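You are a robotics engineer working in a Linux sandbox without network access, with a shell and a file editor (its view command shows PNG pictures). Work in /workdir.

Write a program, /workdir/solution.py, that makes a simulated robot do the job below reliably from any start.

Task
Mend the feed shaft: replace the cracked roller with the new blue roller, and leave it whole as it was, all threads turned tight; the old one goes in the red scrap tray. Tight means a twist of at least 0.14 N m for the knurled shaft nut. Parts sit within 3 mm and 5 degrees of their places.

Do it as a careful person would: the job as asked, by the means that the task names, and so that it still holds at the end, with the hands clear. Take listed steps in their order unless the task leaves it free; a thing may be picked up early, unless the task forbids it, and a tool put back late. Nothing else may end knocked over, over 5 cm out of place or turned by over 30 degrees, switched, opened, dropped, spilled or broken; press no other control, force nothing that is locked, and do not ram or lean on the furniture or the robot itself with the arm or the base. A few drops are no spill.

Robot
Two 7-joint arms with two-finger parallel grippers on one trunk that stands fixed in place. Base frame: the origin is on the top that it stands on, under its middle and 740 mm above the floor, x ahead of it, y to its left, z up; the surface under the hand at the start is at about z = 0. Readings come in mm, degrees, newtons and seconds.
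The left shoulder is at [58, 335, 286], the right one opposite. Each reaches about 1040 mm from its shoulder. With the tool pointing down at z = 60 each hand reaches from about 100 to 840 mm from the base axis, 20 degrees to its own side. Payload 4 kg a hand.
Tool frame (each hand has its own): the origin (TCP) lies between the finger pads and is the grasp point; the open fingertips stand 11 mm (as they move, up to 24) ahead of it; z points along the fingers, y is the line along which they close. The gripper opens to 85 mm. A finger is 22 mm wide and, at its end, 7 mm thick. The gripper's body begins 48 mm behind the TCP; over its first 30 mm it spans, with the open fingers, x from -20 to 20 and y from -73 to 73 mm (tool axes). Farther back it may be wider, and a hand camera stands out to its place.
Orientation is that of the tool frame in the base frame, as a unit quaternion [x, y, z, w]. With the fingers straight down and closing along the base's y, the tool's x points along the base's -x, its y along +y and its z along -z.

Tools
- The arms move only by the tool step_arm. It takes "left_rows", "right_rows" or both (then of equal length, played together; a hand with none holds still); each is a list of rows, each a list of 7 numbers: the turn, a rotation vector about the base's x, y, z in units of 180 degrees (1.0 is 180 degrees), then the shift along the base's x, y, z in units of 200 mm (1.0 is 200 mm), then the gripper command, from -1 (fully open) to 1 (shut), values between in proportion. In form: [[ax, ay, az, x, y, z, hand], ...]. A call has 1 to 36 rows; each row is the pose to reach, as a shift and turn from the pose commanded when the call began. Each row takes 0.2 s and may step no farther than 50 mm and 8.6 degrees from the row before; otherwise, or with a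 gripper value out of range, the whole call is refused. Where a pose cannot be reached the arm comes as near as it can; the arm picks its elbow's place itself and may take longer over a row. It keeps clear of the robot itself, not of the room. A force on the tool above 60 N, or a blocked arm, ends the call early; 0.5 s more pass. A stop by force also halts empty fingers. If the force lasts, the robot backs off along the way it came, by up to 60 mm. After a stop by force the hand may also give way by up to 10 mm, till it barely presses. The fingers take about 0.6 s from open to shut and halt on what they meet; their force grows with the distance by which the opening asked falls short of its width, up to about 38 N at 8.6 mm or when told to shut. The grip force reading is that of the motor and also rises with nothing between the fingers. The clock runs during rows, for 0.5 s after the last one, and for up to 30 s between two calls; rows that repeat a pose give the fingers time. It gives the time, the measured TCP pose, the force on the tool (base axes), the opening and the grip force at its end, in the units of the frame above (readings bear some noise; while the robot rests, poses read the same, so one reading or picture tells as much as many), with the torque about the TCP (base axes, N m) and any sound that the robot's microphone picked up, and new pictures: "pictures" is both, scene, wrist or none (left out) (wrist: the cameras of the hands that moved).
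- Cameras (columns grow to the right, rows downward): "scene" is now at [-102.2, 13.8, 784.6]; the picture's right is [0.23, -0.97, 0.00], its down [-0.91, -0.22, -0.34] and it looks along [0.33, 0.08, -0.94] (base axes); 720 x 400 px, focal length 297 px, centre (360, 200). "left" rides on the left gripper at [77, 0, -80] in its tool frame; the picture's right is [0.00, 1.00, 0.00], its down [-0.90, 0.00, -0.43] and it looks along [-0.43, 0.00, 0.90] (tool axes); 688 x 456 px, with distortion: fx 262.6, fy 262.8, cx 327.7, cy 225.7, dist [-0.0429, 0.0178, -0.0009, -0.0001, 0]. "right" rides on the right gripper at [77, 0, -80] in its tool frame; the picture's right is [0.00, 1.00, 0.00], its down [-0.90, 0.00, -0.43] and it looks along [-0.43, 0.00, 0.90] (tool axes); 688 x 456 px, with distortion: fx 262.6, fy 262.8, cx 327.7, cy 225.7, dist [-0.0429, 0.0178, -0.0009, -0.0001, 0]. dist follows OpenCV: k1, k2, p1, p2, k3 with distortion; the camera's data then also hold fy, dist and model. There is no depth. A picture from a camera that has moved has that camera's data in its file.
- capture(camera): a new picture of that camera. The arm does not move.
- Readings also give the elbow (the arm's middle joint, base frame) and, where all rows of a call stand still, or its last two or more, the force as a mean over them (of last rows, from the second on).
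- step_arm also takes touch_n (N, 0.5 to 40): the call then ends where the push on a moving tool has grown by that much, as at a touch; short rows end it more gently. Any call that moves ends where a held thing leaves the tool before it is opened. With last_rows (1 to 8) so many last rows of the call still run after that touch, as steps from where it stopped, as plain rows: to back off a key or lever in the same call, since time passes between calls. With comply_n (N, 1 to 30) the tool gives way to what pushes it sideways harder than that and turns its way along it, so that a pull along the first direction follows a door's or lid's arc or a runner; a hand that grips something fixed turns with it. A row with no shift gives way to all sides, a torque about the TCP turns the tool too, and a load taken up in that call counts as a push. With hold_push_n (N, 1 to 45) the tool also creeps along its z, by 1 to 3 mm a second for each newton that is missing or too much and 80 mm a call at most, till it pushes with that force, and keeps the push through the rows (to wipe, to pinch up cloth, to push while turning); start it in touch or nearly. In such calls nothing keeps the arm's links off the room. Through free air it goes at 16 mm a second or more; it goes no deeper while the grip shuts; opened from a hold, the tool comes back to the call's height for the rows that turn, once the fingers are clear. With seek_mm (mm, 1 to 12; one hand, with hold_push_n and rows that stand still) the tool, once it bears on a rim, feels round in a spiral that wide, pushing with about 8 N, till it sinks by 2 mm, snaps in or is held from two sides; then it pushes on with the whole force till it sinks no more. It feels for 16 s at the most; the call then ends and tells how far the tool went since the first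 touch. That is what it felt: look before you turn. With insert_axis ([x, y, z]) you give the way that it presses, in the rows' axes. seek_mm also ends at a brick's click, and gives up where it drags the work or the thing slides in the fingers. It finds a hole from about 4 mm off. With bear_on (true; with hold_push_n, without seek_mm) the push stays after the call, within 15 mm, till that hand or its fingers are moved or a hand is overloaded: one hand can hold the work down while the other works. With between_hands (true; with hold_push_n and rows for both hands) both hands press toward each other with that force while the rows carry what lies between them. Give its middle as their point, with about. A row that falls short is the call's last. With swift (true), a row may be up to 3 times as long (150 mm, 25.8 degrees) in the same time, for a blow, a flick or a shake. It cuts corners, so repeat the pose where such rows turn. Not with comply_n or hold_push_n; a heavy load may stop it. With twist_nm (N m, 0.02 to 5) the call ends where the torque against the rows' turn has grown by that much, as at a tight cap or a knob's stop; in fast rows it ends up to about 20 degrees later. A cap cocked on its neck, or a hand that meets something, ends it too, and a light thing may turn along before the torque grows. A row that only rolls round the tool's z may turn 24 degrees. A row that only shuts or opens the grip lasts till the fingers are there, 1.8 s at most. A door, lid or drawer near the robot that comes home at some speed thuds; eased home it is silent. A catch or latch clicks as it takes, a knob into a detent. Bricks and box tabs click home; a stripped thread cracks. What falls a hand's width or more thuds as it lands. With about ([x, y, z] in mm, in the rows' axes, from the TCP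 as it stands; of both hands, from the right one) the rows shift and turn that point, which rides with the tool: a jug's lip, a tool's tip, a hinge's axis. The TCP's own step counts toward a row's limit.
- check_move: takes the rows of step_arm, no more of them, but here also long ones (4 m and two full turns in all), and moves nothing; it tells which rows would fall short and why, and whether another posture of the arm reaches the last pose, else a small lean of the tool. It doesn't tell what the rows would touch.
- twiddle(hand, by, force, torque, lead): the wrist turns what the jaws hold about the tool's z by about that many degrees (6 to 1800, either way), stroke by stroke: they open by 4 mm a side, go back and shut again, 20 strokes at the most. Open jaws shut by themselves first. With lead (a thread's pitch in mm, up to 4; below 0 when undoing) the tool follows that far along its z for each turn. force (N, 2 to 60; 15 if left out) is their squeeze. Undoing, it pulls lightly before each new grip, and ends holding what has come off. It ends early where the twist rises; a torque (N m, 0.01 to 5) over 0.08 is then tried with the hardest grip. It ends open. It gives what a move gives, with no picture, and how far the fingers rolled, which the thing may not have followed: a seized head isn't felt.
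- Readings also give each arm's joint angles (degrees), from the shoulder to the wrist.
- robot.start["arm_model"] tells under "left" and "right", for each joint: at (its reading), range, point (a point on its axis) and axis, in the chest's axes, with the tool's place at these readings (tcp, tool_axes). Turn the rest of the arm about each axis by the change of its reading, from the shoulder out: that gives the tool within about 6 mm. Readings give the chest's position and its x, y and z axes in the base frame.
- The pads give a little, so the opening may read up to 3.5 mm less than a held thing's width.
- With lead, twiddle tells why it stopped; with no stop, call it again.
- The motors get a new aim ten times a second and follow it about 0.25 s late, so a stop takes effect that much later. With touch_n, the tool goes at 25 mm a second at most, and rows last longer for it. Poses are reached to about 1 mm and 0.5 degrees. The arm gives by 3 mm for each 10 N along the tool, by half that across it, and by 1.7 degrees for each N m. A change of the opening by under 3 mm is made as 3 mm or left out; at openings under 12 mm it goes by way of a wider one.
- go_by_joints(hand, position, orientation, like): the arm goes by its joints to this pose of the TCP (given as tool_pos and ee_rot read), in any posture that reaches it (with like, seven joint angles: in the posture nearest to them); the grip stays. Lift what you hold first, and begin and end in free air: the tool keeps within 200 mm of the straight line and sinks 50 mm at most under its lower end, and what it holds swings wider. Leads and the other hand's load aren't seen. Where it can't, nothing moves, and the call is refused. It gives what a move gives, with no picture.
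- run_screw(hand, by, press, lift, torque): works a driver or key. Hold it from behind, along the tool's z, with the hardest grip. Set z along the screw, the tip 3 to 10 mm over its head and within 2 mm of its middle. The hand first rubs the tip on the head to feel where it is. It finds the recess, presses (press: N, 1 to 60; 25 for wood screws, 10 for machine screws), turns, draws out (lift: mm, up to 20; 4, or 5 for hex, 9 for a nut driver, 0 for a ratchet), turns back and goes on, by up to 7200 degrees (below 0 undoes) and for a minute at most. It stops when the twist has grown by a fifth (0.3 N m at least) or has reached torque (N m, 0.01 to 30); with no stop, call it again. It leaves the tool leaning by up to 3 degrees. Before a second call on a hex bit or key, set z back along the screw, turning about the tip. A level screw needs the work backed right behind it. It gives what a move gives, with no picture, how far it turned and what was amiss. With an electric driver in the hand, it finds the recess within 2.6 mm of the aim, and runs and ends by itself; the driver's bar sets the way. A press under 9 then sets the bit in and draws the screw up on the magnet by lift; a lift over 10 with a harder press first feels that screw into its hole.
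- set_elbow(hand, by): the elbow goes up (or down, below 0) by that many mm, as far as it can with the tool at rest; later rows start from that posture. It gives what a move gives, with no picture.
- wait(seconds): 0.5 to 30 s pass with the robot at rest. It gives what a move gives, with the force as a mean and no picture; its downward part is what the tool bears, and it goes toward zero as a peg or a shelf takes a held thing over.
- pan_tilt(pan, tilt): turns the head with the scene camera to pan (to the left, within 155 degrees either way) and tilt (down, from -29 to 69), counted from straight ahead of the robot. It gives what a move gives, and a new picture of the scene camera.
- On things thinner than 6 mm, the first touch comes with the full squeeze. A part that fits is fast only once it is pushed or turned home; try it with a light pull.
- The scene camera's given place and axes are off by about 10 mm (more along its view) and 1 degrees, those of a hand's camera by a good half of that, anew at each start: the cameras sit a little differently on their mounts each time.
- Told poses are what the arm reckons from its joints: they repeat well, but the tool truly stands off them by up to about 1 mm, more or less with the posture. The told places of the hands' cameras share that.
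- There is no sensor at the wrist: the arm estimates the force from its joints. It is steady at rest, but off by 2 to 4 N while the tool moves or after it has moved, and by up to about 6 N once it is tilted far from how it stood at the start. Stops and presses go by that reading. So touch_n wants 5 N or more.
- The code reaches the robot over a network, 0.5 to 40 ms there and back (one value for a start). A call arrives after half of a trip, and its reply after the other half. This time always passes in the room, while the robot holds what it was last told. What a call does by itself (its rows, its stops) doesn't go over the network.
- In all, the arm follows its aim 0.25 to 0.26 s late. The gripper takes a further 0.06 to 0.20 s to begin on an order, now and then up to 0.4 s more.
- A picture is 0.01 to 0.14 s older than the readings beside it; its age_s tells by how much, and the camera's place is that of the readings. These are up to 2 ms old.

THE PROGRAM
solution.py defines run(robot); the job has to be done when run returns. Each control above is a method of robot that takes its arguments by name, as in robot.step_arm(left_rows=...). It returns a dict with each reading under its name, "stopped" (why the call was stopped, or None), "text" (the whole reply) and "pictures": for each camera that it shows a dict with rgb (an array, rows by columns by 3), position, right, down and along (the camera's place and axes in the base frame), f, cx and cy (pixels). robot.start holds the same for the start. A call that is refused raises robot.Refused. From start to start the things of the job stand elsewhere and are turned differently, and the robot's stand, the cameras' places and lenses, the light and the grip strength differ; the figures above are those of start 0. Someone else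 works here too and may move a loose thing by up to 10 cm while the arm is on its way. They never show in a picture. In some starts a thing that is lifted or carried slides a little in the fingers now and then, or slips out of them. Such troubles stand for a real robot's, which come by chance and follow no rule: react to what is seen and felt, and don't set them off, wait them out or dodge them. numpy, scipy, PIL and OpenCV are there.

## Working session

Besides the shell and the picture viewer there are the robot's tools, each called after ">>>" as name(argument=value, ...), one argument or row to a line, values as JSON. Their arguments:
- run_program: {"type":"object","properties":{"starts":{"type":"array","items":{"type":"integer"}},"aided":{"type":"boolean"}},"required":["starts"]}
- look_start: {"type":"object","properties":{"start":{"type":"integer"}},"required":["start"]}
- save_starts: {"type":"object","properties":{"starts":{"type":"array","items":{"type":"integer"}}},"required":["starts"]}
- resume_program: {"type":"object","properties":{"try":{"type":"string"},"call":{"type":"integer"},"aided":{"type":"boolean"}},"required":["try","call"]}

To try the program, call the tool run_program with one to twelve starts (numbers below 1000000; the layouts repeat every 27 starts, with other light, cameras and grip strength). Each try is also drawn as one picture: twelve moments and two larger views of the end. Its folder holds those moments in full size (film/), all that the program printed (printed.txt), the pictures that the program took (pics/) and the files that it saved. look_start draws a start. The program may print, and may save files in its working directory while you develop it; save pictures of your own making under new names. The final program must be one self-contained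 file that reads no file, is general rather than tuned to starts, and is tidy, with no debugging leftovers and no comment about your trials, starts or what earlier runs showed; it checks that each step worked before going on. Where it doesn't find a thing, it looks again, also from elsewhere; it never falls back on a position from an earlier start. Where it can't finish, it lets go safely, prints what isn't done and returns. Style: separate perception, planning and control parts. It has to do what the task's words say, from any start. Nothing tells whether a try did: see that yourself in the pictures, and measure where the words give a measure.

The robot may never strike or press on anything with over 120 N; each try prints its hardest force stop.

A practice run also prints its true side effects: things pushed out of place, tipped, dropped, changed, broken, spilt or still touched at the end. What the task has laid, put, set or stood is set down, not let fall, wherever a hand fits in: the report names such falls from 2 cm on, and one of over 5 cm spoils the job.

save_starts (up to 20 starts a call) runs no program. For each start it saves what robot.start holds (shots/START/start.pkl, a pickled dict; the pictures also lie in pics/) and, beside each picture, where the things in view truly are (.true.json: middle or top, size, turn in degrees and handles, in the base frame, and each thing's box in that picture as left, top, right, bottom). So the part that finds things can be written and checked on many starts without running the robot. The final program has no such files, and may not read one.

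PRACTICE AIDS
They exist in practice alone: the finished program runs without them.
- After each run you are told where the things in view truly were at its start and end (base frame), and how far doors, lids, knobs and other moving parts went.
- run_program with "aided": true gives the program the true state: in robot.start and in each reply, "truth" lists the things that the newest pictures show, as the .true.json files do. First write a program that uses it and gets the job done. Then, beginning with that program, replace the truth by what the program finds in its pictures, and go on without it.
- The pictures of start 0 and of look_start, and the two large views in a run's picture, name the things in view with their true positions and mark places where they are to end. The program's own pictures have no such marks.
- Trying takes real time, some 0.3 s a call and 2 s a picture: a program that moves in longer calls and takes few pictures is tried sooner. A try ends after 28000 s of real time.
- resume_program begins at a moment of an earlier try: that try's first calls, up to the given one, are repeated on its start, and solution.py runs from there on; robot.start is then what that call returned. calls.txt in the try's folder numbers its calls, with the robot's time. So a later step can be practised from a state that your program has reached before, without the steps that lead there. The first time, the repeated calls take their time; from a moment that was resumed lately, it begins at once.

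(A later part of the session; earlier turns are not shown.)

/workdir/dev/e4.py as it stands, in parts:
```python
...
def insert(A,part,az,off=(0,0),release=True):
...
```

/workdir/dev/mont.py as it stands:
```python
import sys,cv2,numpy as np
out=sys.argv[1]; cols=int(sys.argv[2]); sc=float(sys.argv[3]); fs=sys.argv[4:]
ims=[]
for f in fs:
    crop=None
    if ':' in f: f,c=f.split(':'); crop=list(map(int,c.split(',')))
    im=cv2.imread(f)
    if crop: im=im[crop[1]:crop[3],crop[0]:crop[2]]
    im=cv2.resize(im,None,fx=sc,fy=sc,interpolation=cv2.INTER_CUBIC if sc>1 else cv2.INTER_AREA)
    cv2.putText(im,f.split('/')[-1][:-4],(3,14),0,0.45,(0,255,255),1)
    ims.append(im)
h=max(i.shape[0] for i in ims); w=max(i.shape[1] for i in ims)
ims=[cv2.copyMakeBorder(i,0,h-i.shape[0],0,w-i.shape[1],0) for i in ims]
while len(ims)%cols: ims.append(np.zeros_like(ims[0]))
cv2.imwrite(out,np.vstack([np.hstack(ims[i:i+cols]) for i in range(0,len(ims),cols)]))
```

```bash
cd /workdir; sed -E 's/ M \[[^]]*\]//; s/ q \[[^]]*\]//; s/the force on the tool changed by as much as was asked; the commanded pose now lies on the row.s line, as far along as the tool got/TOUCH/; s/ \[\]$//; s/\(right hand\)//' runs/006_start0/printed.txt | grep -v '^[0-9]*  t \| carry \| go \| over \| up ' | cut -c1-190 | head -130
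```

```text
4 roll 235 t 21.2 pos [149.5 126.7 199.1] err [-1.5 -0.3  1.6] F [-3.3 -0.7  1.3] w 27.3 ff 37.4
5 roll -235 t 25.7 pos [151.1 127.  198.1] err [0.1 0.  0.6] F [ 0.4  1.4 -0.5] w 42.4 ff 0.0
   truth [('knurled shaft nut', [151.0, 127.0, 178.0], 0, 141.0)]
8 roll 235 t 31.5 pos [150.1 126.8 199.2] err [-0.9 -0.2  0.9] F [-3.8 -3.3 -0.4] w 27.3 ff 37.9
9 roll -235 t 36.7 pos [151.3 126.8 198.1] err [ 0.3 -0.2 -0.2] F [0.9 0.6 0.4] w 42.4 ff 0.0
11 roll 235 t 41.5 pos [150.2 127.  200.1] err [-0.8  0.   1. ] F [-2.5 -2.2 -0.8] w 27.6 ff 38.5
12 roll -235 t 46.4 pos [150.8 126.7 199.1] err [-0.2 -0.3 -0. ] F [-0.1  0.5 -0.9] w 42.4 ff 0.0
14 roll 235 t 51.4 pos [150.4 126.9 201. ] err [-0.6 -0.1  1.1] F [-4.  -3.6  0.2] w 27.6 ff 37.9
15 roll -235 t 56.4 pos [150.5 127.2 200. ] err [-0.5  0.2  0.1] F [-0.5  1.7 -0.7] w 41.6 ff 0.0
   truth [('knurled shaft nut', [151.0, 127.0, 180.0], 0, 132.0)]
18 roll 235 t 61.3 pos [150.8 127.  201.8] err [-0.2  0.   1. ] F [-2.  -2.6 -1.3] w 28.1 ff 37.9
19 roll -235 t 66.2 pos [150.8 126.8 201.2] err [-0.2 -0.2  0.4] F [-0.9  0.6 -0.9] w 42.1 ff 0.1
21 roll 235 t 71.2 pos [150.1 126.8 202.2] err [-0.9 -0.2  0.6] F [-4.3 -3.2 -0.6] w 28.1 ff 37.5
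22 roll -235 t 76.3 pos [150.8 127.4 201. ] err [-0.2  0.4 -0.6] F [ 0.5 -1.   0. ] w 42.1 ff 0.1
24 roll 235 t 81.3 pos [149.7 126.7 203.3] err [-1.3 -0.3  0.9] F [-4.7 -2.7 -0.5] w 27.6 ff 37.7
25 roll -235 t 86.4 pos [150.8 127.  202. ] err [-0.2  0.  -0.4] F [ 1.2 -0.5  0.5] w 41.6 ff 0.1
   truth [('knurled shaft nut', [151.0, 127.0, 183.0], 0, 119.0)]
28 roll 235 t 91.7 pos [150.2 126.8 204. ] err [-0.8 -0.2  0.8] F [-5.7 -2.5 -1.1] w 27.3 ff 37.4
29 pull t 93.0 pos [150.3 126.7 204. ] err [ -0.7  -0.3 -11.2] F [-3.7 -2.3 -0.3] w 27.3 ff 37.8 ["stopped in row 4 : TOUCH"]
30 roll -235 t 97.0 pos [150.6 126.6 204.1] err [ 0.3 -0.1  0.1] F [ 0.5 -0.4 -0.2] w 42.4 ff 0.0
32 roll 235 t 101.8 pos [150.1 126.7 205.2] err [-0.9 -0.3  1.2] F [-5.1 -3.3 -0.2] w 27.3 ff 38.0
33 pull t 103.1 pos [150.1 126.6 205.3] err [ -0.9  -0.4 -10.7] F [-3.9 -2.3 -0.6] w 27.3 ff 37.8 ["stopped in row 4 : TOUCH"]
34 roll -235 t 107.7 pos [152.2 127.6 205.5] err [2.1 1.  0.2] F [ 0.2 -1.1 -0.4] w 42.4 ff 0.2
36 roll 235 t 112.5 pos [150.4 127.2 205.2] err [-0.6  0.2  0.4] F [-4.3 -3.4 -0.4] w 27.6 ff 37.8
37 pull t 114.2 pos [152.6 127.9 216.7] err [ 1.6  0.9 -0.1] F [ 0.   0.6 -2.2] w 27.6 ff 38.2
   truth [('knurled shaft nut', [154.0, 128.0, 196.0], 1, 105.0)]
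42 down t 122.2 pos [262.1 201.4  38.9] err [2.1 1.4 0.4] F [ 1.   0.2 -0.9] w 27.6 ff 38.0
43 set t 124.5 pos [261.7 200.6  26.7] err [1.7 0.6 4.2] F [ 0.1  0.8 -0.4] w 27.6 ff 37.7 ["stopped in row 8 : TOUCH"]
44 open t 125.6 pos [261.7 200.5  26.6] err [ 0.  -0.1 -0.1] F [ 0.1  0.5 -0.6] w 46.3 ff 0.1
[('knurled shaft nut', [262.0, 200.0, 6.0], 0)]
49 at belt pulley t 131.9 pos [151.1 127.3 183.6] err [ 0.1  0.3 -0.3] F [ 0.   0.3 -0.2] w 52.5 ff 0.0
50 grip t 132.9 pos [151.  127.2 183.7] err [ 0.   0.2 -0.2] F [ 0.1  0.2 -0.2] w 32.8 ff 37.4
51 pull t 134.8 pos [151.  126.5 216.4] err [ 0.  -0.5  0.5] F [-0.1 -1.  -0.4] w 32.8 ff 38.1
54 down t 138.4 pos [259.8 140.7  37.8] err [-0.2  0.7 -0.1] F [-0.1  0.2  0.3] w 32.8 ff 37.9
55 set t 140.7 pos [259.8 140.6  26.3] err [-0.2  0.6  4.4] F [ 0.4 -0.2  0.7] w 32.8 ff 37.6 ["stopped in row 8 : TOUCH"]
56 open t 141.7 pos [259.8 140.5  26.2] err [ 0.  -0.1 -0.1] F [ 0.5 -0.2  0.4] w 52.0 ff 0.0
[('belt pulley', [260.0, 140.0, 6.0], 0)]
61 at brass bush t 148.0 pos [150.7 126.5 170.7] err [-0.3 -0.5  0.1] F [ 0.1 -0.5  0.4] w 35.9 ff 0.0
62 grip t 149.1 pos [150.8 126.9 171.1] err [-0.2 -0.1  0.5] F [1.4 1.9 0.3] w 16.9 ff 37.8
63 pull t 151.7 pos [151.2 126.1 217. ] err [ 0.2 -0.9  0.4] F [ 0.3  1.1 -0.4] w 16.9 ff 37.5
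66 down t 155.6 pos [260.3  80.1  38.7] err [0.3 0.1 0.1] F [ 1.   0.  -0.6] w 16.9 ff 37.7
67 set t 157.9 pos [260.1  79.6  27.4] err [ 0.1 -0.4  4.8] F [-0.3 -0.6  1.1] w 16.9 ff 38.0 ["stopped in row 9 : TOUCH"]
68 open t 159.1 pos [260.1  79.6  27.3] err [ 0.   0.  -0.1] F [ 0.1 -0.8  0.6] w 35.9 ff 0.1
[('brass bush', [260.0, 79.0, 7.0], 0)]
73 at blue roller t 165.6 pos [150.5 126.7 149.9] err [-0.5 -0.3  0.1] F [ 0.1  0.3 -1.2] w 47.6 ff 0.1
74 grip t 166.8 pos [150.7 126.9 149.6] err [-0.3 -0.1 -0.2] F [ 0.3  0.3 -0.4] w 28.9 ff 37.8
75 pull t 170.1 pos [150.8 126.4 220.4] err [-0.2 -0.6  0.6] F [-0.2  1.4 -1.1] w 28.9 ff 38.0
78 down t 173.8 pos [259.5  19.8  41. ] err [-0.5 -0.2 -0.8] F [ 0.5  0.6 -0.4] w 28.9 ff 37.1
79 set t 176.0 pos [260.2  19.8  29.8] err [ 0.2 -0.2  4. ] F [-0.2 -0.2  0.7] w 28.9 ff 38.0 ["stopped in row 8 : TOUCH"]
80 open t 176.9 pos [260.2  19.8  29.8] err [0. 0. 0.] F [-0.2 -0.2  1. ] w 48.1 ff 0.0
[('blue roller', [81.0, 168.0, 12.0], 0), ('blue roller', [261.0, 20.0, 12.0], 0)]
85 at long spacer t 184.9 pos [157.8 123.1 119. ] err [-0.1  0.1  0.1] F [1.6 1.  0.1] w 34.1 ff 0.0
86 grip t 186.0 pos [157.8 123.1 119.1] err [-0.1  0.1  0.2] F [1.8 0.5 0.6] w 15.6 ff 38.2
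87 pull t 190.8 pos [157.8 123.2 223.4] err [-0.1  0.2  0.5] F [ 1.8  0.3 -0.1] w 15.6 ff 37.3
90 down t 194.6 pos [196.5  15.5  44.8] err [-0.4 -0.5 -0.1] F [ 1.6  1.7 -0.4] w 15.6 ff 38.0
91 set t 196.8 pos [196.7  16.3  33. ] err [-0.2  0.3  4.1] F [ 1.  -0.4 -0.2] w 15.6 ff 38.0 ["stopped in row 8 : TOUCH"]
92 open t 197.8 pos [196.7  16.3  32.9] err [ 0.   0.  -0.1] F [ 1.1 -0.2 -0.4] w 34.3 ff 0.1
[('long spacer', [190.0, 21.0, 17.0], 0)]
97 at cracked roller t 204.7 pos [157.8 122.9  90.7] err [-0.1 -0.1 -0.7] F [ 1.8  0.6 -1.2] w 48.4 ff 0.0
98 grip t 205.9 pos [157.9 122.8  91.4] err [-0.  -0.2  0. ] F [ 1.4  0.9 -0.9] w 29.9 ff 37.7
99 pull t 211.6 pos [158.3 122.6 219.8] err [ 0.4 -0.4  0.4] F [ 2.4  2.1 -1.4] w 29.9 ff 37.4
102 down t 216.6 pos [ 217.8 -153.6   45.2] err [-0.3  0.3 -0.2] F [ 0.9 -0.4  0.4] w 29.9 ff 37.9
103 set t 218.8 pos [ 218.1 -154.    33.2] err [-0.  -0.1  3.8] F [-0.6  0.8  0.2] w 29.9 ff 38.0 ["stopped in row 8 : TOUCH"]
104 open t 219.7 pos [ 218.1 -154.    33.2] err [0. 0. 0.] F [-0.9  0.8 -0.5] w 47.6 ff 0.0
[('cracked roller', [212.0, -160.0, 16.0], 0)]
   at [ 81. 168.] [([81.0, 168.0, 12.0], 0), ([261.0, 20.0, 12.0], 0)]
111 down t 231.2 pos [ 73.4 170.3  29.7] err [0.1 0.2 0.3] F [-0.5 -1.1  0.5] w 47.6 ff 0.1
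112 grip t 232.3 pos [ 73.4 170.3  29.9] err [0.1 0.2 0.5] F [-0.5 -1.   0.5] w 29.1 ff 37.8
113 lift t 234.2 pos [ 73.1 169.9 235.1] err [-0.2 -0.2  0.7] F [ 0.   0.2 -0.5] w 29.1 ff 37.5
115 hover t 236.3 pos [143.5 129.  216.2] err [ 0.2 -0.1 -0.2] F [-0.1 -1.5  0.1] w 29.1 ff 37.9
[('blue roller', [151.0, 127.0, 199.0], 0)]
116 enter t 238.7 pos [143.6 129.  199.5] err [ 0.3 -0.1  0.1] F [ 0.  -1.8  0.5] w 29.1 ff 38.2
117 slide t 239.9 pos [143.4 129.1 198.3] err [  0.1   0.  109.9] F [-0.4 -1.4  0.2] w 29.1 ff 37.8 ["stopped in row 3 : TOUCH"]
118 open t 240.9 pos [143.4 129.2 198.3] err [0.  0.1 0. ] F [-0.2 -1.  -0.2] w 48.1 ff 0.1
   at [190.  20.] [([190.0, 21.0, 17.0], 0)]
124 down t 252.7 pos [196.8  16.8  33. ] err [-0.1 -0.2  0.1] F [ 0.6  2.  -0.6] w 34.1 ff 0.0
125 grip t 253.9 pos [196.9  16.8  33.1] err [-0.  -0.2  0.2] F [ 0.7  2.  -0.1] w 15.6 ff 38.0
126 lift t 255.7 pos [197.1  16.7 238.2] err [ 0.2 -0.3  0.3] F [ 1.1 -0.3 -1.3] w 15.6 ff 38.3
128 hover t 257.9 pos [157.6 123.9 225.5] err [-0.3  0.9  5.6] F [1.  0.  9.8] w 15.6 ff 37.5
[('long spacer', [152.0, 128.0, 210.0], 1)]
129 enter t 259.1 pos [157.8 123.8 225.5] err [-0.1  0.8 22.6] F [ 2.  -0.5 -0.2] w 15.6 ff 37.8 ["stopped in row 3 : TOUCH"]
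130 seek t 262.7 pos [157.7 122.4 200.9] err [0. 0. 0.] F [ 1.   0.7 -1.2] w 15.6 ff 37.3 ['the right tool went since the first touch: [0.0, -1.2, -24.5]', 'stopped in row 3 : it sank and be
131 slide t 266.8 pos [157.7 123.  118.2] err [0.  0.6 2.3] F [2.2 0.2 6.3] w 15.6 ff 37.6
132 open t 268.4 pos [157.6 122.7 118.2] err [-0.1  0.3  2.3] F [2.2 0.7 0.1] w 34.3 ff 0.0
   at [260.  20.] [([261.0, 20.0, 12.0], 0)]
137 down t 276.8 pos [261.3  20.5  30.2] err [0.3 0.5 0.4] F [ 0.4  0.2 -0.1] w 48.4 ff 0.1
138 grip t 278.4 pos [261.4  20.5  30.2] err [0.4 0.5 0.4] F [ 0.3 -0.2 -0.1] w 28.9 ff 37.9
139 lift t 280.3 pos [261.3  19.9 236.1] err [ 0.3 -0.1  1.3] F [ 0.1 -0.1 -1.1] w 28.9 ff 38.1
141 hover t 282.6 pos [151.8 127.3 216.9] err [0.  0.3 0.1] F [ 0.3  1.2 -1.1] w 28.9 ff 38.1
[('blue roller', [151.0, 127.0, 199.0], 0)]
142 enter t 285.0 pos [152.  127.1 199.8] err [0.2 0.1 0. ] F [-0.2 -0.3  0. ] w 28.9 ff 37.5
143 slide t 287.8 pos [152.  127.4 150. ] err [0.2 0.4 3.2] F [-1.  -1.4  5.8] w 28.9 ff 37.8
144 open t 289.1 pos [151.9 127.3 149.9] err [0.1 0.3 3.1] F [-1.1  0.   0.2] w 48.1 ff 0.1
   at [260.  80.] [([260.0, 79.0, 7.0], 0)]
149 down t 296.3 pos [259.7  78.8  26.6] err [-0.3 -0.2 -0. ] F [-0.4 -0.8  0.2] w 35.9 ff 0.0
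150 grip t 297.5 pos [260.   78.9  26.8] err [ 0.  -0.1  0.2] F [-0.6 -0.4 -0.2] w 16.9 ff 37.7
151 lift t 299.4 pos [259.8  78.7 233. ] err [-0.2 -0.3  1.4] F [ 0.3 -0.2 -0.5] w 16.9 ff 37.4
153 hover t 301.7 pos [150.7 128.3 214. ] err [-0.3 -0.2  0.4] F [ 0.3 -0.6  0.7] w 16.9 ff 37.5
[('brass bush', [151.0, 128.0, 195.0], 0)]
154 enter t 304.0 pos [151.4 127.6 196.9] err [ 0.4 -0.9  0.3] F [ 1.8 -2.   0.3] w 16.9 ff 38.0
155 slide t 305.2 pos [151.  127.7 195.2] err [ 0.  -0.8 27.6] F [ 1.  -1.5  0.2] w 16.9 ff 37.8 ["stopped in row 3 : TOUCH"]
156 open t 306.4 pos [150.7 128.7 195. ] err [-0.3  1.  -0.2] F [ 0.8 -0.3 -0.8] w 35.6 ff 0.0
   at [260. 140.] [([260.0, 140.0, 6.0], 0)]
161 down t 314.8 pos [260.6 141.4  26.1] err [0.6 1.4 0.2] F [ 0.7  0.6 -0.3] w 51.5 ff 0.1
162 grip t 316.5 pos [260.4 141.4  26.4] err [0.4 1.4 0.5] F [ 1.3  0.4 -0.5] w 32.8 ff 37.4
163 lift t 319.0 pos [260.1 140.9 230.6] err [ 0.1  0.9 -0.3] F [-0.8 -0.9 -0.5] w 32.8 ff 37.4
165 hover t 321.9 pos [153.6 128.1 213.7] err [0.4 1.1 0.8] F [1.1 0.1 0.4] w 32.8 ff 37.6
[('belt pulley', [153.0, 128.0, 193.0], 0)]
166 enter t 323.4 pos [153.6 128.1 209.2] err [ 0.4  1.1 13.3] F [-0.6  0.1  1.4] w 32.8 ff 37.2 ["stopped in row 5 : TOUCH"]
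167 seek t 329.9 pos [151.8 127.7 194.3] err [0. 0. 0.] F [-0.1 -0.9 -0.6] w 32.8 ff 37.5 ['the right tool went since the first touch: [-2.0, -0.7, -14.8]', 'stopped in row 3 : it sank and b
168 slide t 331.0 pos [151.7 127.6 183.5] err [-0.1 -0.1  2.6] F [-0.7 -1.4  5.1] w 32.8 ff 37.4
169 open t 332.6 pos [151.7 127.6 183.5] err [-0.1 -0.1  2.6] F [-0.5  0.2  0.6] w 52.0 ff 0.0
   at [260. 200.] [([262.0, 200.0, 6.0], 0)]
174 down t 341.3 pos [261.5 200.2  27.5] err [-0.5  0.2  1. ] F [ 0.4 -0.7 -0.2] w 46.0 ff 0.1
175 grip t 343.0 pos [261.5 200.1  27.5] err [-0.5  0.1  1. ] F [ 0.3 -1.2  0. ] w 27.6 ff 38.0
176 lift t 345.5 pos [261.6 199.8 231.2] err [-0.4 -0.2 -0.3] F [ 0.3 -0.4 -0.9] w 27.6 ff 37.8
178 hover t 348.6 pos [151.1 127.  213.4] err [ 0.1  0.  -0.1] F [-1.2  1.  -1.4] w 27.6 ff 38.3
[('knurled shaft nut', [152.0, 127.0, 192.0], 0)]
179 enter t 350.5 pos [150.8 126.9 205.6] err [-0.2 -0.1  9.1] F [ 0.4 -0.4  0.5] w 27.3 ff 37.5 ["stopped in row 7 : TOUCH"]
   truth [('knurled shaft nut', [151.0, 127.0, 184.0], 0, -58.0)]
```

```bash
cd /workdir; cat > dev/short.sh <<'E'
sed -E 's/ M \[[^]]*\]//; s/ q \[[^]]*\]//; s/the force on the tool changed by as much as was asked; the commanded pose now lies on the row.s line, as far along as the tool got/TOUCH/; s/ \[\]$//; s/\(right hand\)//' "$1"
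E
sh dev/short.sh runs/006_start54/printed.txt | awk '$1>=30 || /^\[|^ /' | grep -v '^[0-9]*  t [^"]*$' | grep 'stopped\|truth\|^\[\| at \|grip\|hover' | cut -c1-230 | head -70; echo; sh dev/short.sh runs/006_start27/printed.txt | grep 'enter\|seek\|slide\|hover' | cut -c1-200
```

```text
   truth [('knurled shaft nut', [151.0, 127.0, 178.0], 0, 141.0)]
   truth [('knurled shaft nut', [151.0, 127.0, 180.0], 0, 129.0)]
   truth [('knurled shaft nut', [151.0, 127.0, 183.0], 0, 112.0)]
33 pull t 93.8 pos [151.3 126.9 204.7] err [  0.3  -0.1 -11.3] F [-0.1 -2.1 -1.2] w 27.5 ff 35.9 ["stopped in row 4 : TOUCH"]
   truth [('knurled shaft nut', [151.0, 128.0, 196.0], 1, 99.0)]
43 set t 114.1 pos [259.8 199.8  26.8] err [-0.2 -0.2  4.3] F [ 0.1 -1.7  0.8] w 27.9 ff 36.0 ["stopped in row 8 : TOUCH"]
[('knurled shaft nut', [260.0, 200.0, 6.0], 0)]
49 at belt pulley t 122.7 pos [150.7 128.1 183.8] err [-0.3  1.1 -0.1] F [ 0.4 -1.5 -0.2] w 52.0 ff 0.1
50 grip t 123.8 pos [151.  127.3 184.3] err [0.  0.3 0.4] F [ 1.5 -3.3  0. ] w 32.6 ff 35.6
55 set t 131.4 pos [259.8 141.4  26.8] err [-0.2  1.4  4.9] F [ 0.5 -1.4  0.1] w 32.6 ff 35.6 ["stopped in row 8 : TOUCH"]
[('belt pulley', [260.0, 141.0, 6.0], 0)]
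61 at brass bush t 140.1 pos [151.4 126.1 170.9] err [ 0.4 -0.9  0.3] F [ 0.  -1.3  0.8] w 36.0 ff 0.1
62 grip t 141.2 pos [151.2 126.7 171.2] err [ 0.2 -0.3  0.6] F [ 0.2  1.8 -0.2] w 16.7 ff 35.8
67 set t 151.1 pos [259.1  79.3  27.4] err [-0.9 -0.7  4.8] F [ 1.  -1.4  0.1] w 16.7 ff 35.3 ["stopped in row 9 : TOUCH"]
[('brass bush', [259.0, 79.0, 7.0], 0)]
73 at blue roller t 160.2 pos [152.6 127.2 149.6] err [ 1.6  0.2 -0.2] F [ 0.9 -1.8  0.6] w 47.6 ff 0.2
74 grip t 161.8 pos [152.4 127.3 149.5] err [ 1.4  0.3 -0.3] F [ 0.1 -0.6  0.7] w 28.9 ff 35.6
79 set t 171.8 pos [260.8  20.3  29.6] err [0.8 0.3 3.8] F [ 0.4 -1.9  0.3] w 28.9 ff 36.0 ["stopped in row 8 : TOUCH"]
[('blue roller', [81.0, 168.0, 12.0], 0), ('blue roller', [260.0, 20.0, 12.0], 0)]
85 at long spacer t 180.8 pos [158.4 122.6 118.9] err [ 0.5 -0.4  0. ] F [ 1.6 -1.   1.1] w 34.0 ff 0.1
86 grip t 182.0 pos [158.5 122.6 118.9] err [ 0.6 -0.4  0. ] F [ 1.5 -0.4  1.5] w 15.6 ff 35.6
91 set t 193.0 pos [197.8  16.1  33.2] err [0.9 0.1 4.3] F [ 1.6 -1.2  0.1] w 15.6 ff 35.4 ["stopped in row 8 : TOUCH"]
[('long spacer', [191.0, 20.0, 17.0], 0)]
97 at cracked roller t 200.9 pos [156.8 122.7  90.8] err [-1.1 -0.3 -0.6] F [ 1.7 -1.2  0.4] w 48.3 ff 0.1
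98 grip t 202.0 pos [157.5 123.4  91.1] err [-0.4  0.4 -0.3] F [ 2.3 -1.3  1.4] w 29.9 ff 35.9
103 set t 215.7 pos [ 217.4 -154.5   33. ] err [-0.7 -0.6  3.6] F [ 0.8 -2.7  2.7] w 29.9 ff 36.1 ["stopped in row 8 : TOUCH"]
[('cracked roller', [212.0, -159.0, 16.0], 0)]
   at [ 81. 168.] [([81.0, 168.0, 12.0], 0), ([260.0, 20.0, 12.0], 0)]
112 grip t 226.8 pos [183.9  73.7 291.9] err [0. 0. 0.] F [ 1.8 -3.   0.9] w 0.0 ff 25.0
115 hover t 228.9 pos [183.8  73.7 291.9] err [ 40.5 -55.4  75.5] F [ 0.7 -2.3  1. ] w 0.0 ff 25.9
[]
   at [190.  20.] [([191.0, 20.0, 17.0], 0)]
125 grip t 242.4 pos [198.2  16.1  32.5] err [ 0.3  0.1 -0.4] F [ 1.8 -1.   0.1] w 15.6 ff 36.2
128 hover t 246.3 pos [157.1 123.8 219.4] err [-0.8  0.8 -0.5] F [ 1.9 -0.6 -0.6] w 15.6 ff 35.7
[('long spacer', [150.0, 128.0, 204.0], 0)]
129 enter t 248.1 pos [158.6 123.4 213.8] err [ 0.7  0.4 10.9] F [ 1.8 -1.7 -0.3] w 15.6 ff 36.4 ["stopped in row 6 : TOUCH"]
130 seek t 251.2 pos [158.7 123.5 201.6] err [0. 0. 0.] F [ 1.4 -2.4 -0.7] w 15.6 ff 35.8 ['the right tool went since the first touch: [0.2, 0.1, -12.3]', 'stopped in row 3 : it sank and bears again, or is held from two sides; the
131 slide t 252.2 pos [158.9 123.5 201.6] err [ 0.2  0.  85.7] F [ 1.1 -2.3 -0.6] w 15.6 ff 35.5 ["stopped in row 3 : TOUCH"]
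   at [260.  20.] [([260.0, 20.0, 12.0], 0), ([81.0, 168.0, 12.0], 0)]
138 grip t 262.6 pos [259.8  19.8  29.4] err [-0.2 -0.2 -0.4] F [ 0.3 -2.4  1. ] w 28.9 ff 35.6
141 hover t 267.1 pos [151.6 126.6 216.8] err [-0.2 -0.4  0. ] F [ 0.7 -2.6 -1. ] w 28.9 ff 35.7
[('blue roller', [151.0, 127.0, 199.0], 0)]
143 slide t 270.5 pos [151.8 126.6 198.6] err [ 0.  -0.4 51.8] F [ 0.4 -1.8 -0.6] w 28.9 ff 35.9 ["stopped in row 3 : TOUCH"]
   at [260.  80.] [([259.0, 79.0, 7.0], 0)]
150 grip t 279.3 pos [258.7  79.2  26.4] err [-0.3  0.2 -0.2] F [ 2.6 -1.5  0.4] w 16.3 ff 36.3
153 hover t 284.7 pos [150.7 128.8 218.5] err [-0.3  0.3  4.9] F [ 0.6 -2.2  8.6] w 16.3 ff 35.8
[('brass bush', [152.0, 129.0, 200.0], 1)]
154 enter t 285.9 pos [150.9 129.3 218.4] err [-0.1  0.8 21.8] F [ 0.1  0.6 -0.5] w 16.3 ff 35.7 ["stopped in row 3 : TOUCH"]
155 seek t 289.9 pos [149.9 129.4 207.5] err [0. 0. 0.] F [ 0.6 -1.8  1.3] w 16.3 ff 35.2 ['the right tool went since the first touch: [-1.1, 0.0, -11.0]', 'stopped in row 3 : it sank and bears again, or is held from two sides; th
156 slide t 291.0 pos [149.9 129.4 207.5] err [ 0.   0.  39.9] F [ 1.4 -1.7  0.9] w 16.3 ff 35.9 ["stopped in row 3 : TOUCH"]
   at [260. 140.] [([260.0, 141.0, 6.0], 0)]
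163 grip t 300.5 pos [260.5 140.5  25.7] err [ 0.5 -0.5 -0.2] F [ 1.4 -1.7  1.3] w 32.6 ff 35.3
166 hover t 305.0 pos [152.6 127.  211.9] err [-0.6  0.  -1. ] F [0.8 0.  0.5] w 32.6 ff 35.7
[('belt pulley', [153.0, 127.0, 192.0], 0)]
167 enter t 306.6 pos [152.1 127.1 207.5] err [-1.1  0.1 11.6] F [-0.3  0.5 -0.2] w 32.6 ff 35.8 ["stopped in row 5 : TOUCH"]
168 seek t 309.2 pos [151.6 127.1 194.2] err [0. 0. 0.] F [ 0.1 -2.1  0.3] w 32.6 ff 35.7 ['the right tool went since the first touch: [0.1, -0.2, -12.1]', 'stopped in row 3 : it sank and bears again, or is held from two sides; th
169 slide t 310.3 pos [151.5 127.  194.2] err [-0.1 -0.1 13.3] F [ 0.3 -1.8  0.2] w 32.6 ff 35.7 ["stopped in row 3 : TOUCH"]
   at [260. 200.] [([260.0, 200.0, 6.0], 0)]
176 grip t 321.7 pos [260.5 199.7  27.8] err [ 0.5 -0.3  1.3] F [ 0.7 -1.4  0.9] w 0.0 ff 28.8
179 hover t 327.3 pos [151.7 127.6 214.3] err [0.7 0.6 0.8] F [ 0.1 -1.  -0.5] w 0.0 ff 28.7
[]
180 enter t 329.3 pos [151.9 127.4 205.9] err [0.9 0.4 9.4] F [ 2.3 -2.   0.7] w 0.0 ff 29.8 ["stopped in row 8 : TOUCH"]
   truth [('knurled shaft nut', [321.0, 279.0, 6.0], 0, -71.0)]

115 hover t 229.5 pos [143.6 127.7 216.3] err [ 0.3 -1.4 -0.1] F [-1.  -0.6  0.5] w 29.2 ff 39.0
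116 enter t 231.3 pos [143.1 128.3 211. ] err [-0.2 -0.8 11.6] F [-0.6 -0.1  0.8] w 29.2 ff 39.1 ["stopped in row 6 : TOUCH"]
117 seek t 237.7 pos [145.2 128.4 198. ] err [0. 0. 0.] F [-1.3 -0.7  1.1] w 29.2 ff 38.5 ['the right tool went since the first touch: [2.0, 0.2, -13.1]', 'stopped in row 3 : it sank and bears again, 
118 slide t 238.8 pos [144.9 128.4 198. ] err [ -0.3   0.  109.6] F [-1.6 -1.1  0.9] w 29.2 ff 38.6 ["stopped in row 3 : TOUCH"]
129 hover t 257.5 pos [158.3 123.6 225.8] err [0.4 0.6 5.9] F [-0.9 -3.5 12.8] w 15.2 ff 38.7
130 enter t 258.6 pos [158.4 123.6 225.4] err [ 0.5  0.6 22.5] F [ 0.2  0.1 -0.4] w 15.2 ff 39.0 ["stopped in row 3 : TOUCH"]
131 seek t 269.7 pos [158.1 123.4 145.6] err [0. 0. 0.] F [0.2 0.  0. ] w 15.2 ff 38.9 ['the right tool went since the first touch: [0.4, -0.2, -56.1]']
132 slide t 271.4 pos [158.2 123.6 118.6] err [0.1 0.2 2.7] F [-0.4 -1.7  5.8] w 15.2 ff 39.1
142 hover t 287.7 pos [152.4 127.1 216.4] err [ 0.6  0.1 -0.4] F [-1.2 -0.7  0.7] w 28.9 ff 38.9
143 enter t 289.4 pos [152.5 126.7 211.4] err [ 0.7 -0.3 11.6] F [-0.9 -0.8  1.8] w 28.9 ff 39.0 ["stopped in row 6 : TOUCH"]
144 seek t 295.4 pos [151.7 126.6 198.2] err [0. 0. 0.] F [-1.2  0.3  1.4] w 28.9 ff 38.5 ['the right tool went since the first touch: [-0.8, -0.3, -13.1]', 'stopped in row 3 : it sank and bears again
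145 slide t 296.5 pos [151.7 126.6 198.2] err [ 0.   0.  51.4] F [-1.5 -0.1  1.4] w 28.9 ff 38.6 ["stopped in row 3 : TOUCH"]
155 hover t 309.9 pos [150.  129.2 218. ] err [-1.   0.7  4.4] F [-1.6 -2.9  9.6] w 16.8 ff 38.5
156 enter t 311.8 pos [150.2 129.3 206.9] err [-0.8  0.8 10.3] F [-1.8  0.1  1.4] w 16.8 ff 39.1 ["stopped in row 7 : TOUCH"]
157 seek t 316.3 pos [149.3 126.8 193.8] err [0. 0. 0.] F [ 0.5 -0.9  2. ] w 16.8 ff 38.7 ['the right tool went since the first touch: [-0.8, -2.6, -13.1]', 'stopped in row 3 : it sank and bears again
158 slide t 317.4 pos [149.3 126.8 193.8] err [ 0.   0.  26.2] F [ 0.2 -0.6  1.8] w 16.8 ff 38.2 ["stopped in row 3 : TOUCH"]
168 hover t 332.1 pos [153.  126.9 213.3] err [-0.2 -0.1  0.4] F [-1.9 -1.   0.7] w 32.8 ff 38.7
169 enter t 333.8 pos [153.5 127.6 207.8] err [ 0.3  0.6 11.9] F [-1.6 -0.8  1.7] w 32.8 ff 38.8 ["stopped in row 6 : TOUCH"]
170 seek t 338.7 pos [151.1 128.  195.1] err [0. 0. 0.] F [-1.4 -0.3  2. ] w 32.8 ff 38.2 ['the right tool went since the first touch: [-2.3, 0.4, -13.1]', 'stopped in row 3 : it sank and bears again,
171 slide t 339.8 pos [151.1 127.8 195. ] err [ 0.  -0.2 14.1] F [-1.1 -0.4  1.1] w 32.8 ff 38.9 ["stopped in row 3 : TOUCH"]
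181 hover t 353.5 pos [151.1 126.7 213.6] err [ 0.1 -0.3  0.1] F [-0.1  1.2  1.2] w 28.1 ff 38.8
182 enter t 355.5 pos [151.3 127.4 204.8] err [0.3 0.4 8.3] F [0.4 0.3 1.4] w 27.7 ff 39.0 ["stopped in row 8 : TOUCH"]
```

```bash
cd /workdir; P=runs/006_start0/pics; ls $P | grep png | tr '\n' ' '; python3 dev/mont.py pics/m.png 4 2.4 $P/083_right.png:220,130,420,380 $P/095_right.png:220,130,420,380 $P/100_right.png:220,130,420,380 $P/127_right.png:220,130,420,380 $P/128_right.png:220,130,420,380 $P/131_right.png:220,130,420,380 $P/152_right.png:220,130,420,380 $P/153_right.png:220,130,420,380
```

```text
000_left.png 000_right.png 000_scene.png 008_right.png 023_right.png 038_right.png 054_right.png 055_right.png 059_right.png 061_right.png 063_right.png 065_right.png 067_right.png 068_right.png 071_right.png 073_right.png 076_right.png 077_right.png 079_right.png 081_right.png 082_right.png 085_right.png 087_right.png 090_right.png 091_right.png 093_right.png 095_right.png 096_right.png 099_right.png 101_right.png 104_right.png 105_right.png 107_right.png 109_right.png 110_right.png 113_right.png 115_right.png 118_right.png 119_right.png 121_right.png 123_right.png 124_right.png 127_right.png 129_right.png 131_right.png 132_right.png 137_right.png 139_right.png 140_right.png 142_right.png 143_right.png 146_right.png 151_right.png 154_right.png 155_right.png 157_right.png 158_right.png 162_right.png 166_right.png 168_right.png 170_right.png 172_right.png 173_right.png 175_right.png 180_right.png 182_right.png 183_right.png 185_right.png 186_right.png 188_right.png 193_right.png 195_right.png 196_right.png 198_right.png 199_right.png 203_right.png 207_right.png 209_right.png 210_right.png 212_right.png 213_right.png 216_right.png [ WARN:0@0.008] global loadsave.cpp:275 findDecoder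 imread_('runs/006_start0/pics/083_right.png'): can't open/read file: check file path/integrity
Traceback (most recent call last):
  File "/workdir/dev/mont.py", line 8, in <module>
    if crop: im=im[crop[1]:crop[3],crop[0]:crop[2]]
                ~~^^^^^^^^^^^^^^^^^^^^^^^^^^^^^^^^^
TypeError: 'NoneType' object is not subscriptable
```

View /workdir/pics/m.png

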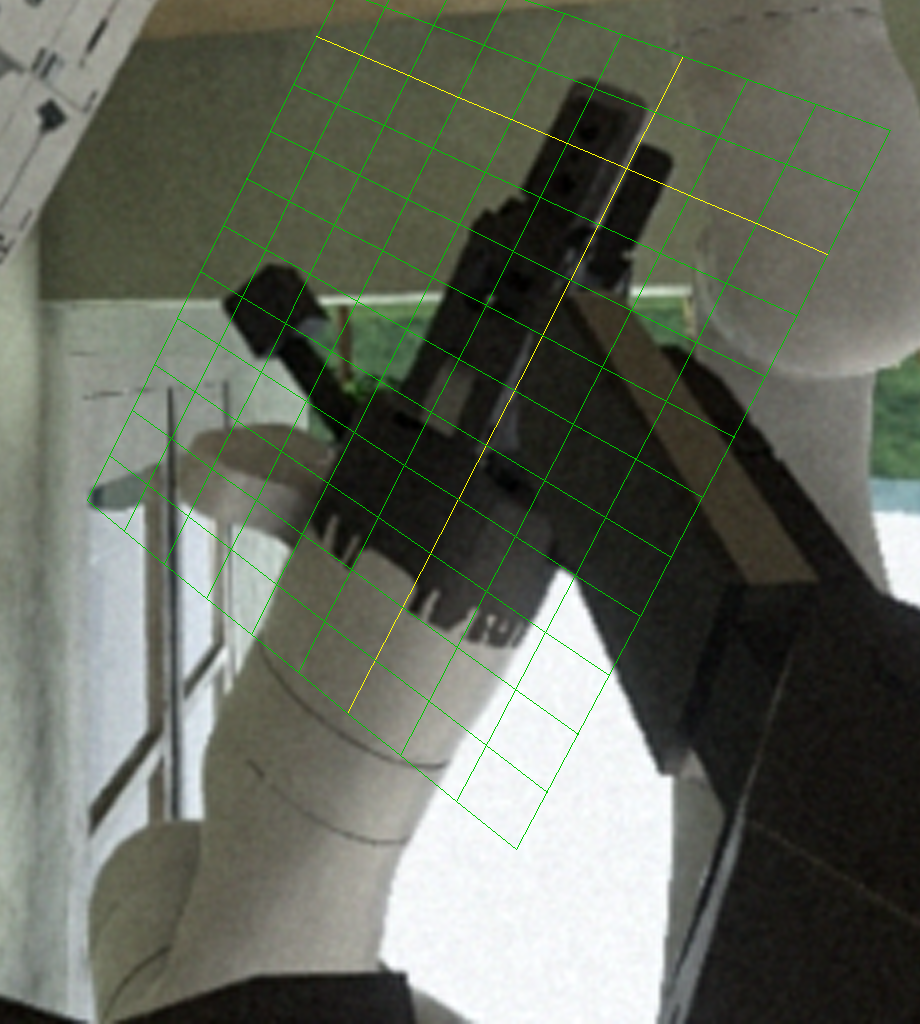

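```bash
cd /workdir; ls runs/006_start0; cat >> dev/util.py <<'E'
import glob,os
def runlog(run):
    L=[json.loads(l) for l in open(run+'/log.jsonl')]
    files={c:sorted(f for f in glob.glob(f'{run}/pics/*_{c}.png') if not os.path.basename(f).startswith('000_')) for c in ('left','right','scene')}
    for c in files: files[c].sort(key=lambda f:int(os.path.basename(f).split('_')[0]))
    for e in L: e['files']={c:files[c].pop(0) for c in e['pics'] if files[c]}
    return {e['n']:e for e in L}
E
cat > dev/mc.py <<'E'
import sys,subprocess; sys.path.insert(0,'dev')
from util import *
run,cols,sc,crop=sys.argv[1:5]; L=runlog(run); fs=[]
for n in sys.argv[5:]:
    for f in L[int(n)]['files'].values(): fs.append(f+('' if crop=='-' else ':'+crop))
subprocess.run(['python3','dev/mont.py','pics/m.png',cols,sc]+fs)
E
python3 dev/mc.py runs/006_start0 4 2.2 220,130,420,380 83 95 100 127 128 131 152 153
```

```text
calls.txt
film
film.png
log.jsonl
pics
printed.txt
solution.py
```

View /workdir/pics/m.png

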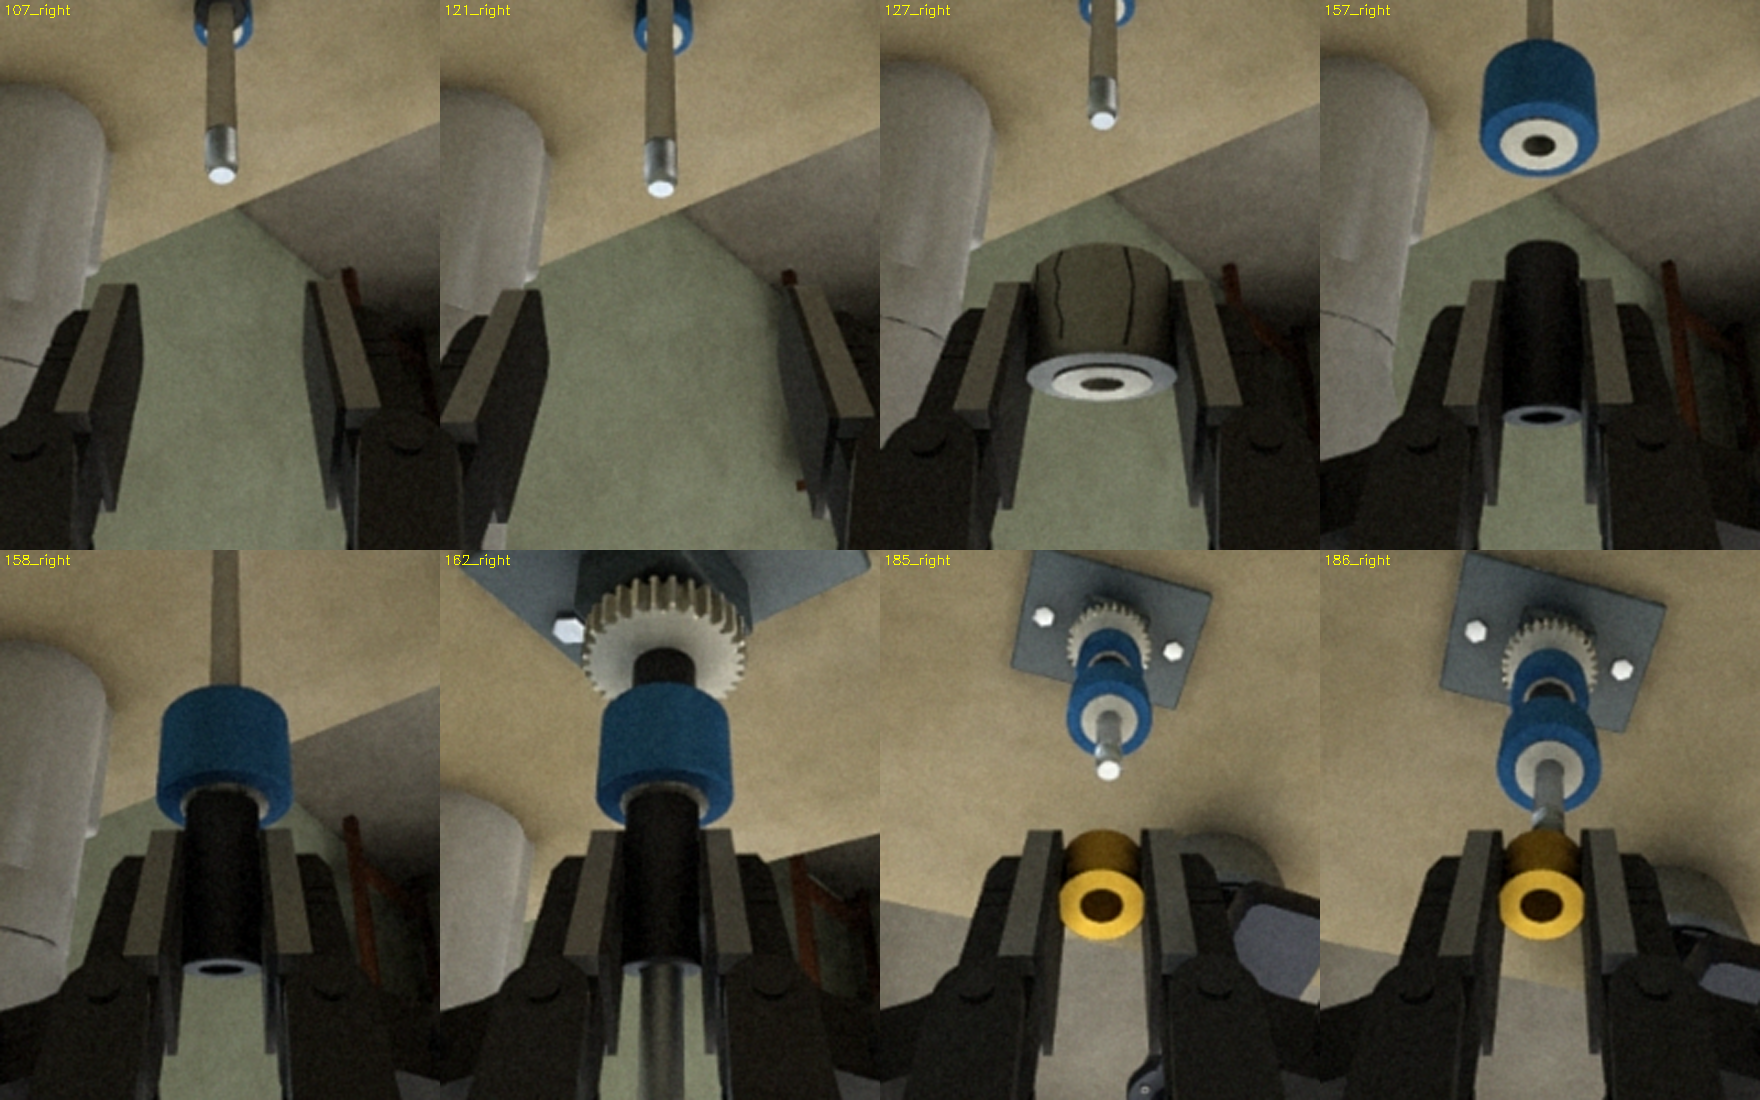

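```bash
cd /workdir; head -12 runs/006_start0/calls.txt; tail -50 runs/006_start0/calls.txt | tr '\n' ';'; wc -l runs/006_start0/calls.txt;  grep -n "roll\|pull" runs/006_start0/printed.txt | cut -c1-220 | head -24
```

```text
1 12.4 s go_by_joints
2 14.9 s step_arm
3 16.5 s step_arm
4 21.2 s step_arm
5 25.7 s step_arm
6 25.7 s capture
7 27.2 s step_arm
8 31.5 s step_arm
9 36.7 s step_arm
10 37.4 s step_arm
11 41.5 s step_arm
12 46.4 s step_arm
131 266.8 s step_arm;132 268.4 s step_arm;133 270.0 s step_arm;134 272.1 s step_arm;135 273.5 s step_arm;136 274.2 s step_arm;137 276.8 s step_arm;138 278.4 s step_arm;139 280.3 s step_arm;140 281.7 s step_arm;141 282.6 s step_arm;142 285.0 s step_arm;143 287.8 s step_arm;144 289.1 s step_arm;145 290.5 s step_arm;146 291.6 s step_arm;147 293.0 s step_arm;148 293.8 s step_arm;149 296.3 s step_arm;150 297.5 s step_arm;151 299.4 s step_arm;152 300.7 s step_arm;153 301.7 s step_arm;154 304.0 s step_arm;155 305.2 s step_arm;156 306.4 s step_arm;157 307.3 s step_arm;158 309.2 s step_arm;159 311.3 s step_arm;160 312.1 s step_arm;161 314.8 s step_arm;162 316.5 s step_arm;163 319.0 s step_arm;164 320.1 s step_arm;165 321.9 s step_arm;166 323.4 s step_arm;167 329.9 s step_arm;168 331.0 s step_arm;169 332.6 s step_arm;170 333.8 s step_arm;171 335.9 s step_arm;172 338.0 s step_arm;173 338.8 s step_arm;174 341.3 s step_arm;175 343.0 s step_arm;176 345.5 s step_arm;177 346.8 s step_arm;178 348.6 s step_arm;179 350.5 s step_arm;180 350.5 s capture;180 runs/006_start0/calls.txt
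4:4 roll 235 t 21.2 pos [149.5 126.7 199.1] err [-1.5 -0.3  1.6] F [-3.3 -0.7  1.3] M [ 0.14  0.09 -0.08] w 27.3 ff 37.4 q [ 38.  54. -83.  91.  54.  84.  60.] []
5:5 roll -235 t 25.7 pos [151.1 127.  198.1] err [0.1 0.  0.6] F [ 0.4  1.4 -0.5] M [-0.26 -0.04 -0.07] w 42.4 ff 0.0 q [120.  42.  70.  94. -40.  74. -92.] []
8:8 roll 235 t 31.5 pos [150.1 126.8 199.2] err [-0.9 -0.2  0.9] F [-3.8 -3.3 -0.4] M [-0.2   0.15 -0.08] w 27.3 ff 37.9 q [ 39.  50. -76.  91.  49.  79.  65.] []
9:9 roll -235 t 36.7 pos [151.3 126.8 198.1] err [ 0.3 -0.2 -0.2] F [0.9 0.6 0.4] M [-0.23  0.08 -0.02] w 42.4 ff 0.0 q [120.  42.  71.  94. -41.  74. -91.] []
11:11 roll 235 t 41.5 pos [150.2 127.  200.1] err [-0.8  0.   1. ] F [-2.5 -2.2 -0.8] M [-0.3   0.19 -0.09] w 27.6 ff 38.5 q [ 39.  50. -77.  91.  49.  79.  65.] []
12:12 roll -235 t 46.4 pos [150.8 126.7 199.1] err [-0.2 -0.3 -0. ] F [-0.1  0.5 -0.9] M [-0.17 -0.06  0.02] w 42.4 ff 0.0 q [120.  42.  71.  94. -40.  74. -92.] []
14:14 roll 235 t 51.4 pos [150.4 126.9 201. ] err [-0.6 -0.1  1.1] F [-4.  -3.6  0.2] M [ 0.    0.05 -0.06] w 27.6 ff 37.9 q [ 39.  50. -77.  90.  49.  79.  64.] []
15:15 roll -235 t 56.4 pos [150.5 127.2 200. ] err [-0.5  0.2  0.1] F [-0.5  1.7 -0.7] M [-0.33 -0.15  0.01] w 41.6 ff 0.0 q [120.  41.  70.  94. -40.  74. -93.] []
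18:18 roll 235 t 61.3 pos [150.8 127.  201.8] err [-0.2  0.   1. ] F [-2.  -2.6 -1.3] M [-0.28  0.22 -0.08] w 28.1 ff 37.9 q [ 39.  50. -77.  90.  49.  80.  65.] []
19:19 roll -235 t 66.2 pos [150.8 126.8 201.2] err [-0.2 -0.2  0.4] F [-0.9  0.6 -0.9] M [-0.11 -0.18 -0.03] w 42.1 ff 0.1 q [120.  41.  70.  94. -40.  74. -92.] []
21:21 roll 235 t 71.2 pos [150.1 126.8 202.2] err [-0.9 -0.2  0.6] F [-4.3 -3.2 -0.6] M [-0.02  0.1  -0.2 ] w 28.1 ff 37.5 q [ 39.  50. -77.  90.  49.  80.  64.] []
22:22 roll -235 t 76.3 pos [150.8 127.4 201. ] err [-0.2  0.4 -0.6] F [ 0.5 -1.   0. ] M [ 0.19 -0.04 -0.02] w 42.1 ff 0.1 q [119.  41.  70.  93. -40.  74. -92.] []
24:24 roll 235 t 81.3 pos [149.7 126.7 203.3] err [-1.3 -0.3  0.9] F [-4.7 -2.7 -0.5] M [-0.15  0.03 -0.07] w 27.6 ff 37.7 q [ 39.  50. -77.  90.  49.  80.  64.] []
25:25 roll -235 t 86.4 pos [150.8 127.  202. ] err [-0.2  0.  -0.4] F [ 1.2 -0.5  0.5] M [-0.03 -0.08 -0.09] w 41.6 ff 0.1 q [119.  41.  70.  94. -40.  74. -93.] []
28:28 roll 235 t 91.7 pos [150.2 126.8 204. ] err [-0.8 -0.2  0.8] F [-5.7 -2.5 -1.1] M [-0.17 -0.12 -0.07] w 27.3 ff 37.4 q [ 39.  50. -78.  90.  49.  80.  65.] []
29:29 pull t 93.0 pos [150.3 126.7 204. ] err [ -0.7  -0.3 -11.2] F [-3.7 -2.3 -0.3] M [-0.02 -0.08 -0.07] w 27.3 ff 37.8 q [ 39.  50. -78.  90.  49.  80.  65.] ["stopped in row 4 (right hand): the force on the tool chan
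30:30 roll -235 t 97.0 pos [150.6 126.6 204.1] err [ 0.3 -0.1  0.1] F [ 0.5 -0.4 -0.2] M [0.   0.01 0.03] w 42.4 ff 0.0 q [120.  42.  72.  93. -41.  75. -92.] []
32:32 roll 235 t 101.8 pos [150.1 126.7 205.2] err [-0.9 -0.3  1.2] F [-5.1 -3.3 -0.2] M [-0.24  0.13 -0.02] w 27.3 ff 38.0 q [ 38.  60. -91.  90.  59.  91.  57.] []
33:33 pull t 103.1 pos [150.1 126.6 205.3] err [ -0.9  -0.4 -10.7] F [-3.9 -2.3 -0.6] M [-0.29  0.09  0.02] w 27.3 ff 37.8 q [ 38.  60. -91.  90.  59.  90.  57.] ["stopped in row 4 (right hand): the force on the tool cha
34:34 roll -235 t 107.7 pos [152.2 127.6 205.5] err [2.1 1.  0.2] F [ 0.2 -1.1 -0.4] M [ 0.12 -0.09 -0.04] w 42.4 ff 0.2 q [119.  41.  71.  93. -40.  76. -92.] []
36:36 roll 235 t 112.5 pos [150.4 127.2 205.2] err [-0.6  0.2  0.4] F [-4.3 -3.4 -0.4] M [-0.15  0.19  0.02] w 27.6 ff 37.8 q [ 39.  50. -77.  90.  48.  80.  65.] []
37:37 pull t 114.2 pos [152.6 127.9 216.7] err [ 1.6  0.9 -0.1] F [ 0.   0.6 -2.2] M [-0.19 -0.01 -0.11] w 27.6 ff 38.2 q [ 39.  49. -77.  88.  48.  82.  66.] []
50:49 at belt pulley t 131.9 pos [151.1 127.3 183.6] err [ 0.1  0.3 -0.3] F [ 0.   0.3 -0.2] M [-0.07 -0.01  0.06] w 52.5 ff 0.0 q [ 56.  32. -35.  93.  20.  61. -77.] []
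52:51 pull t 134.8 pos [151.  126.5 216.4] err [ 0.  -0.5  0.5] F [-0.1 -1.  -0.4] M [ 0.14 -0.01 -0.13] w 32.8 ff 38.1 q [ 56.  30. -35.  90.  19.  66. -75.] []
```

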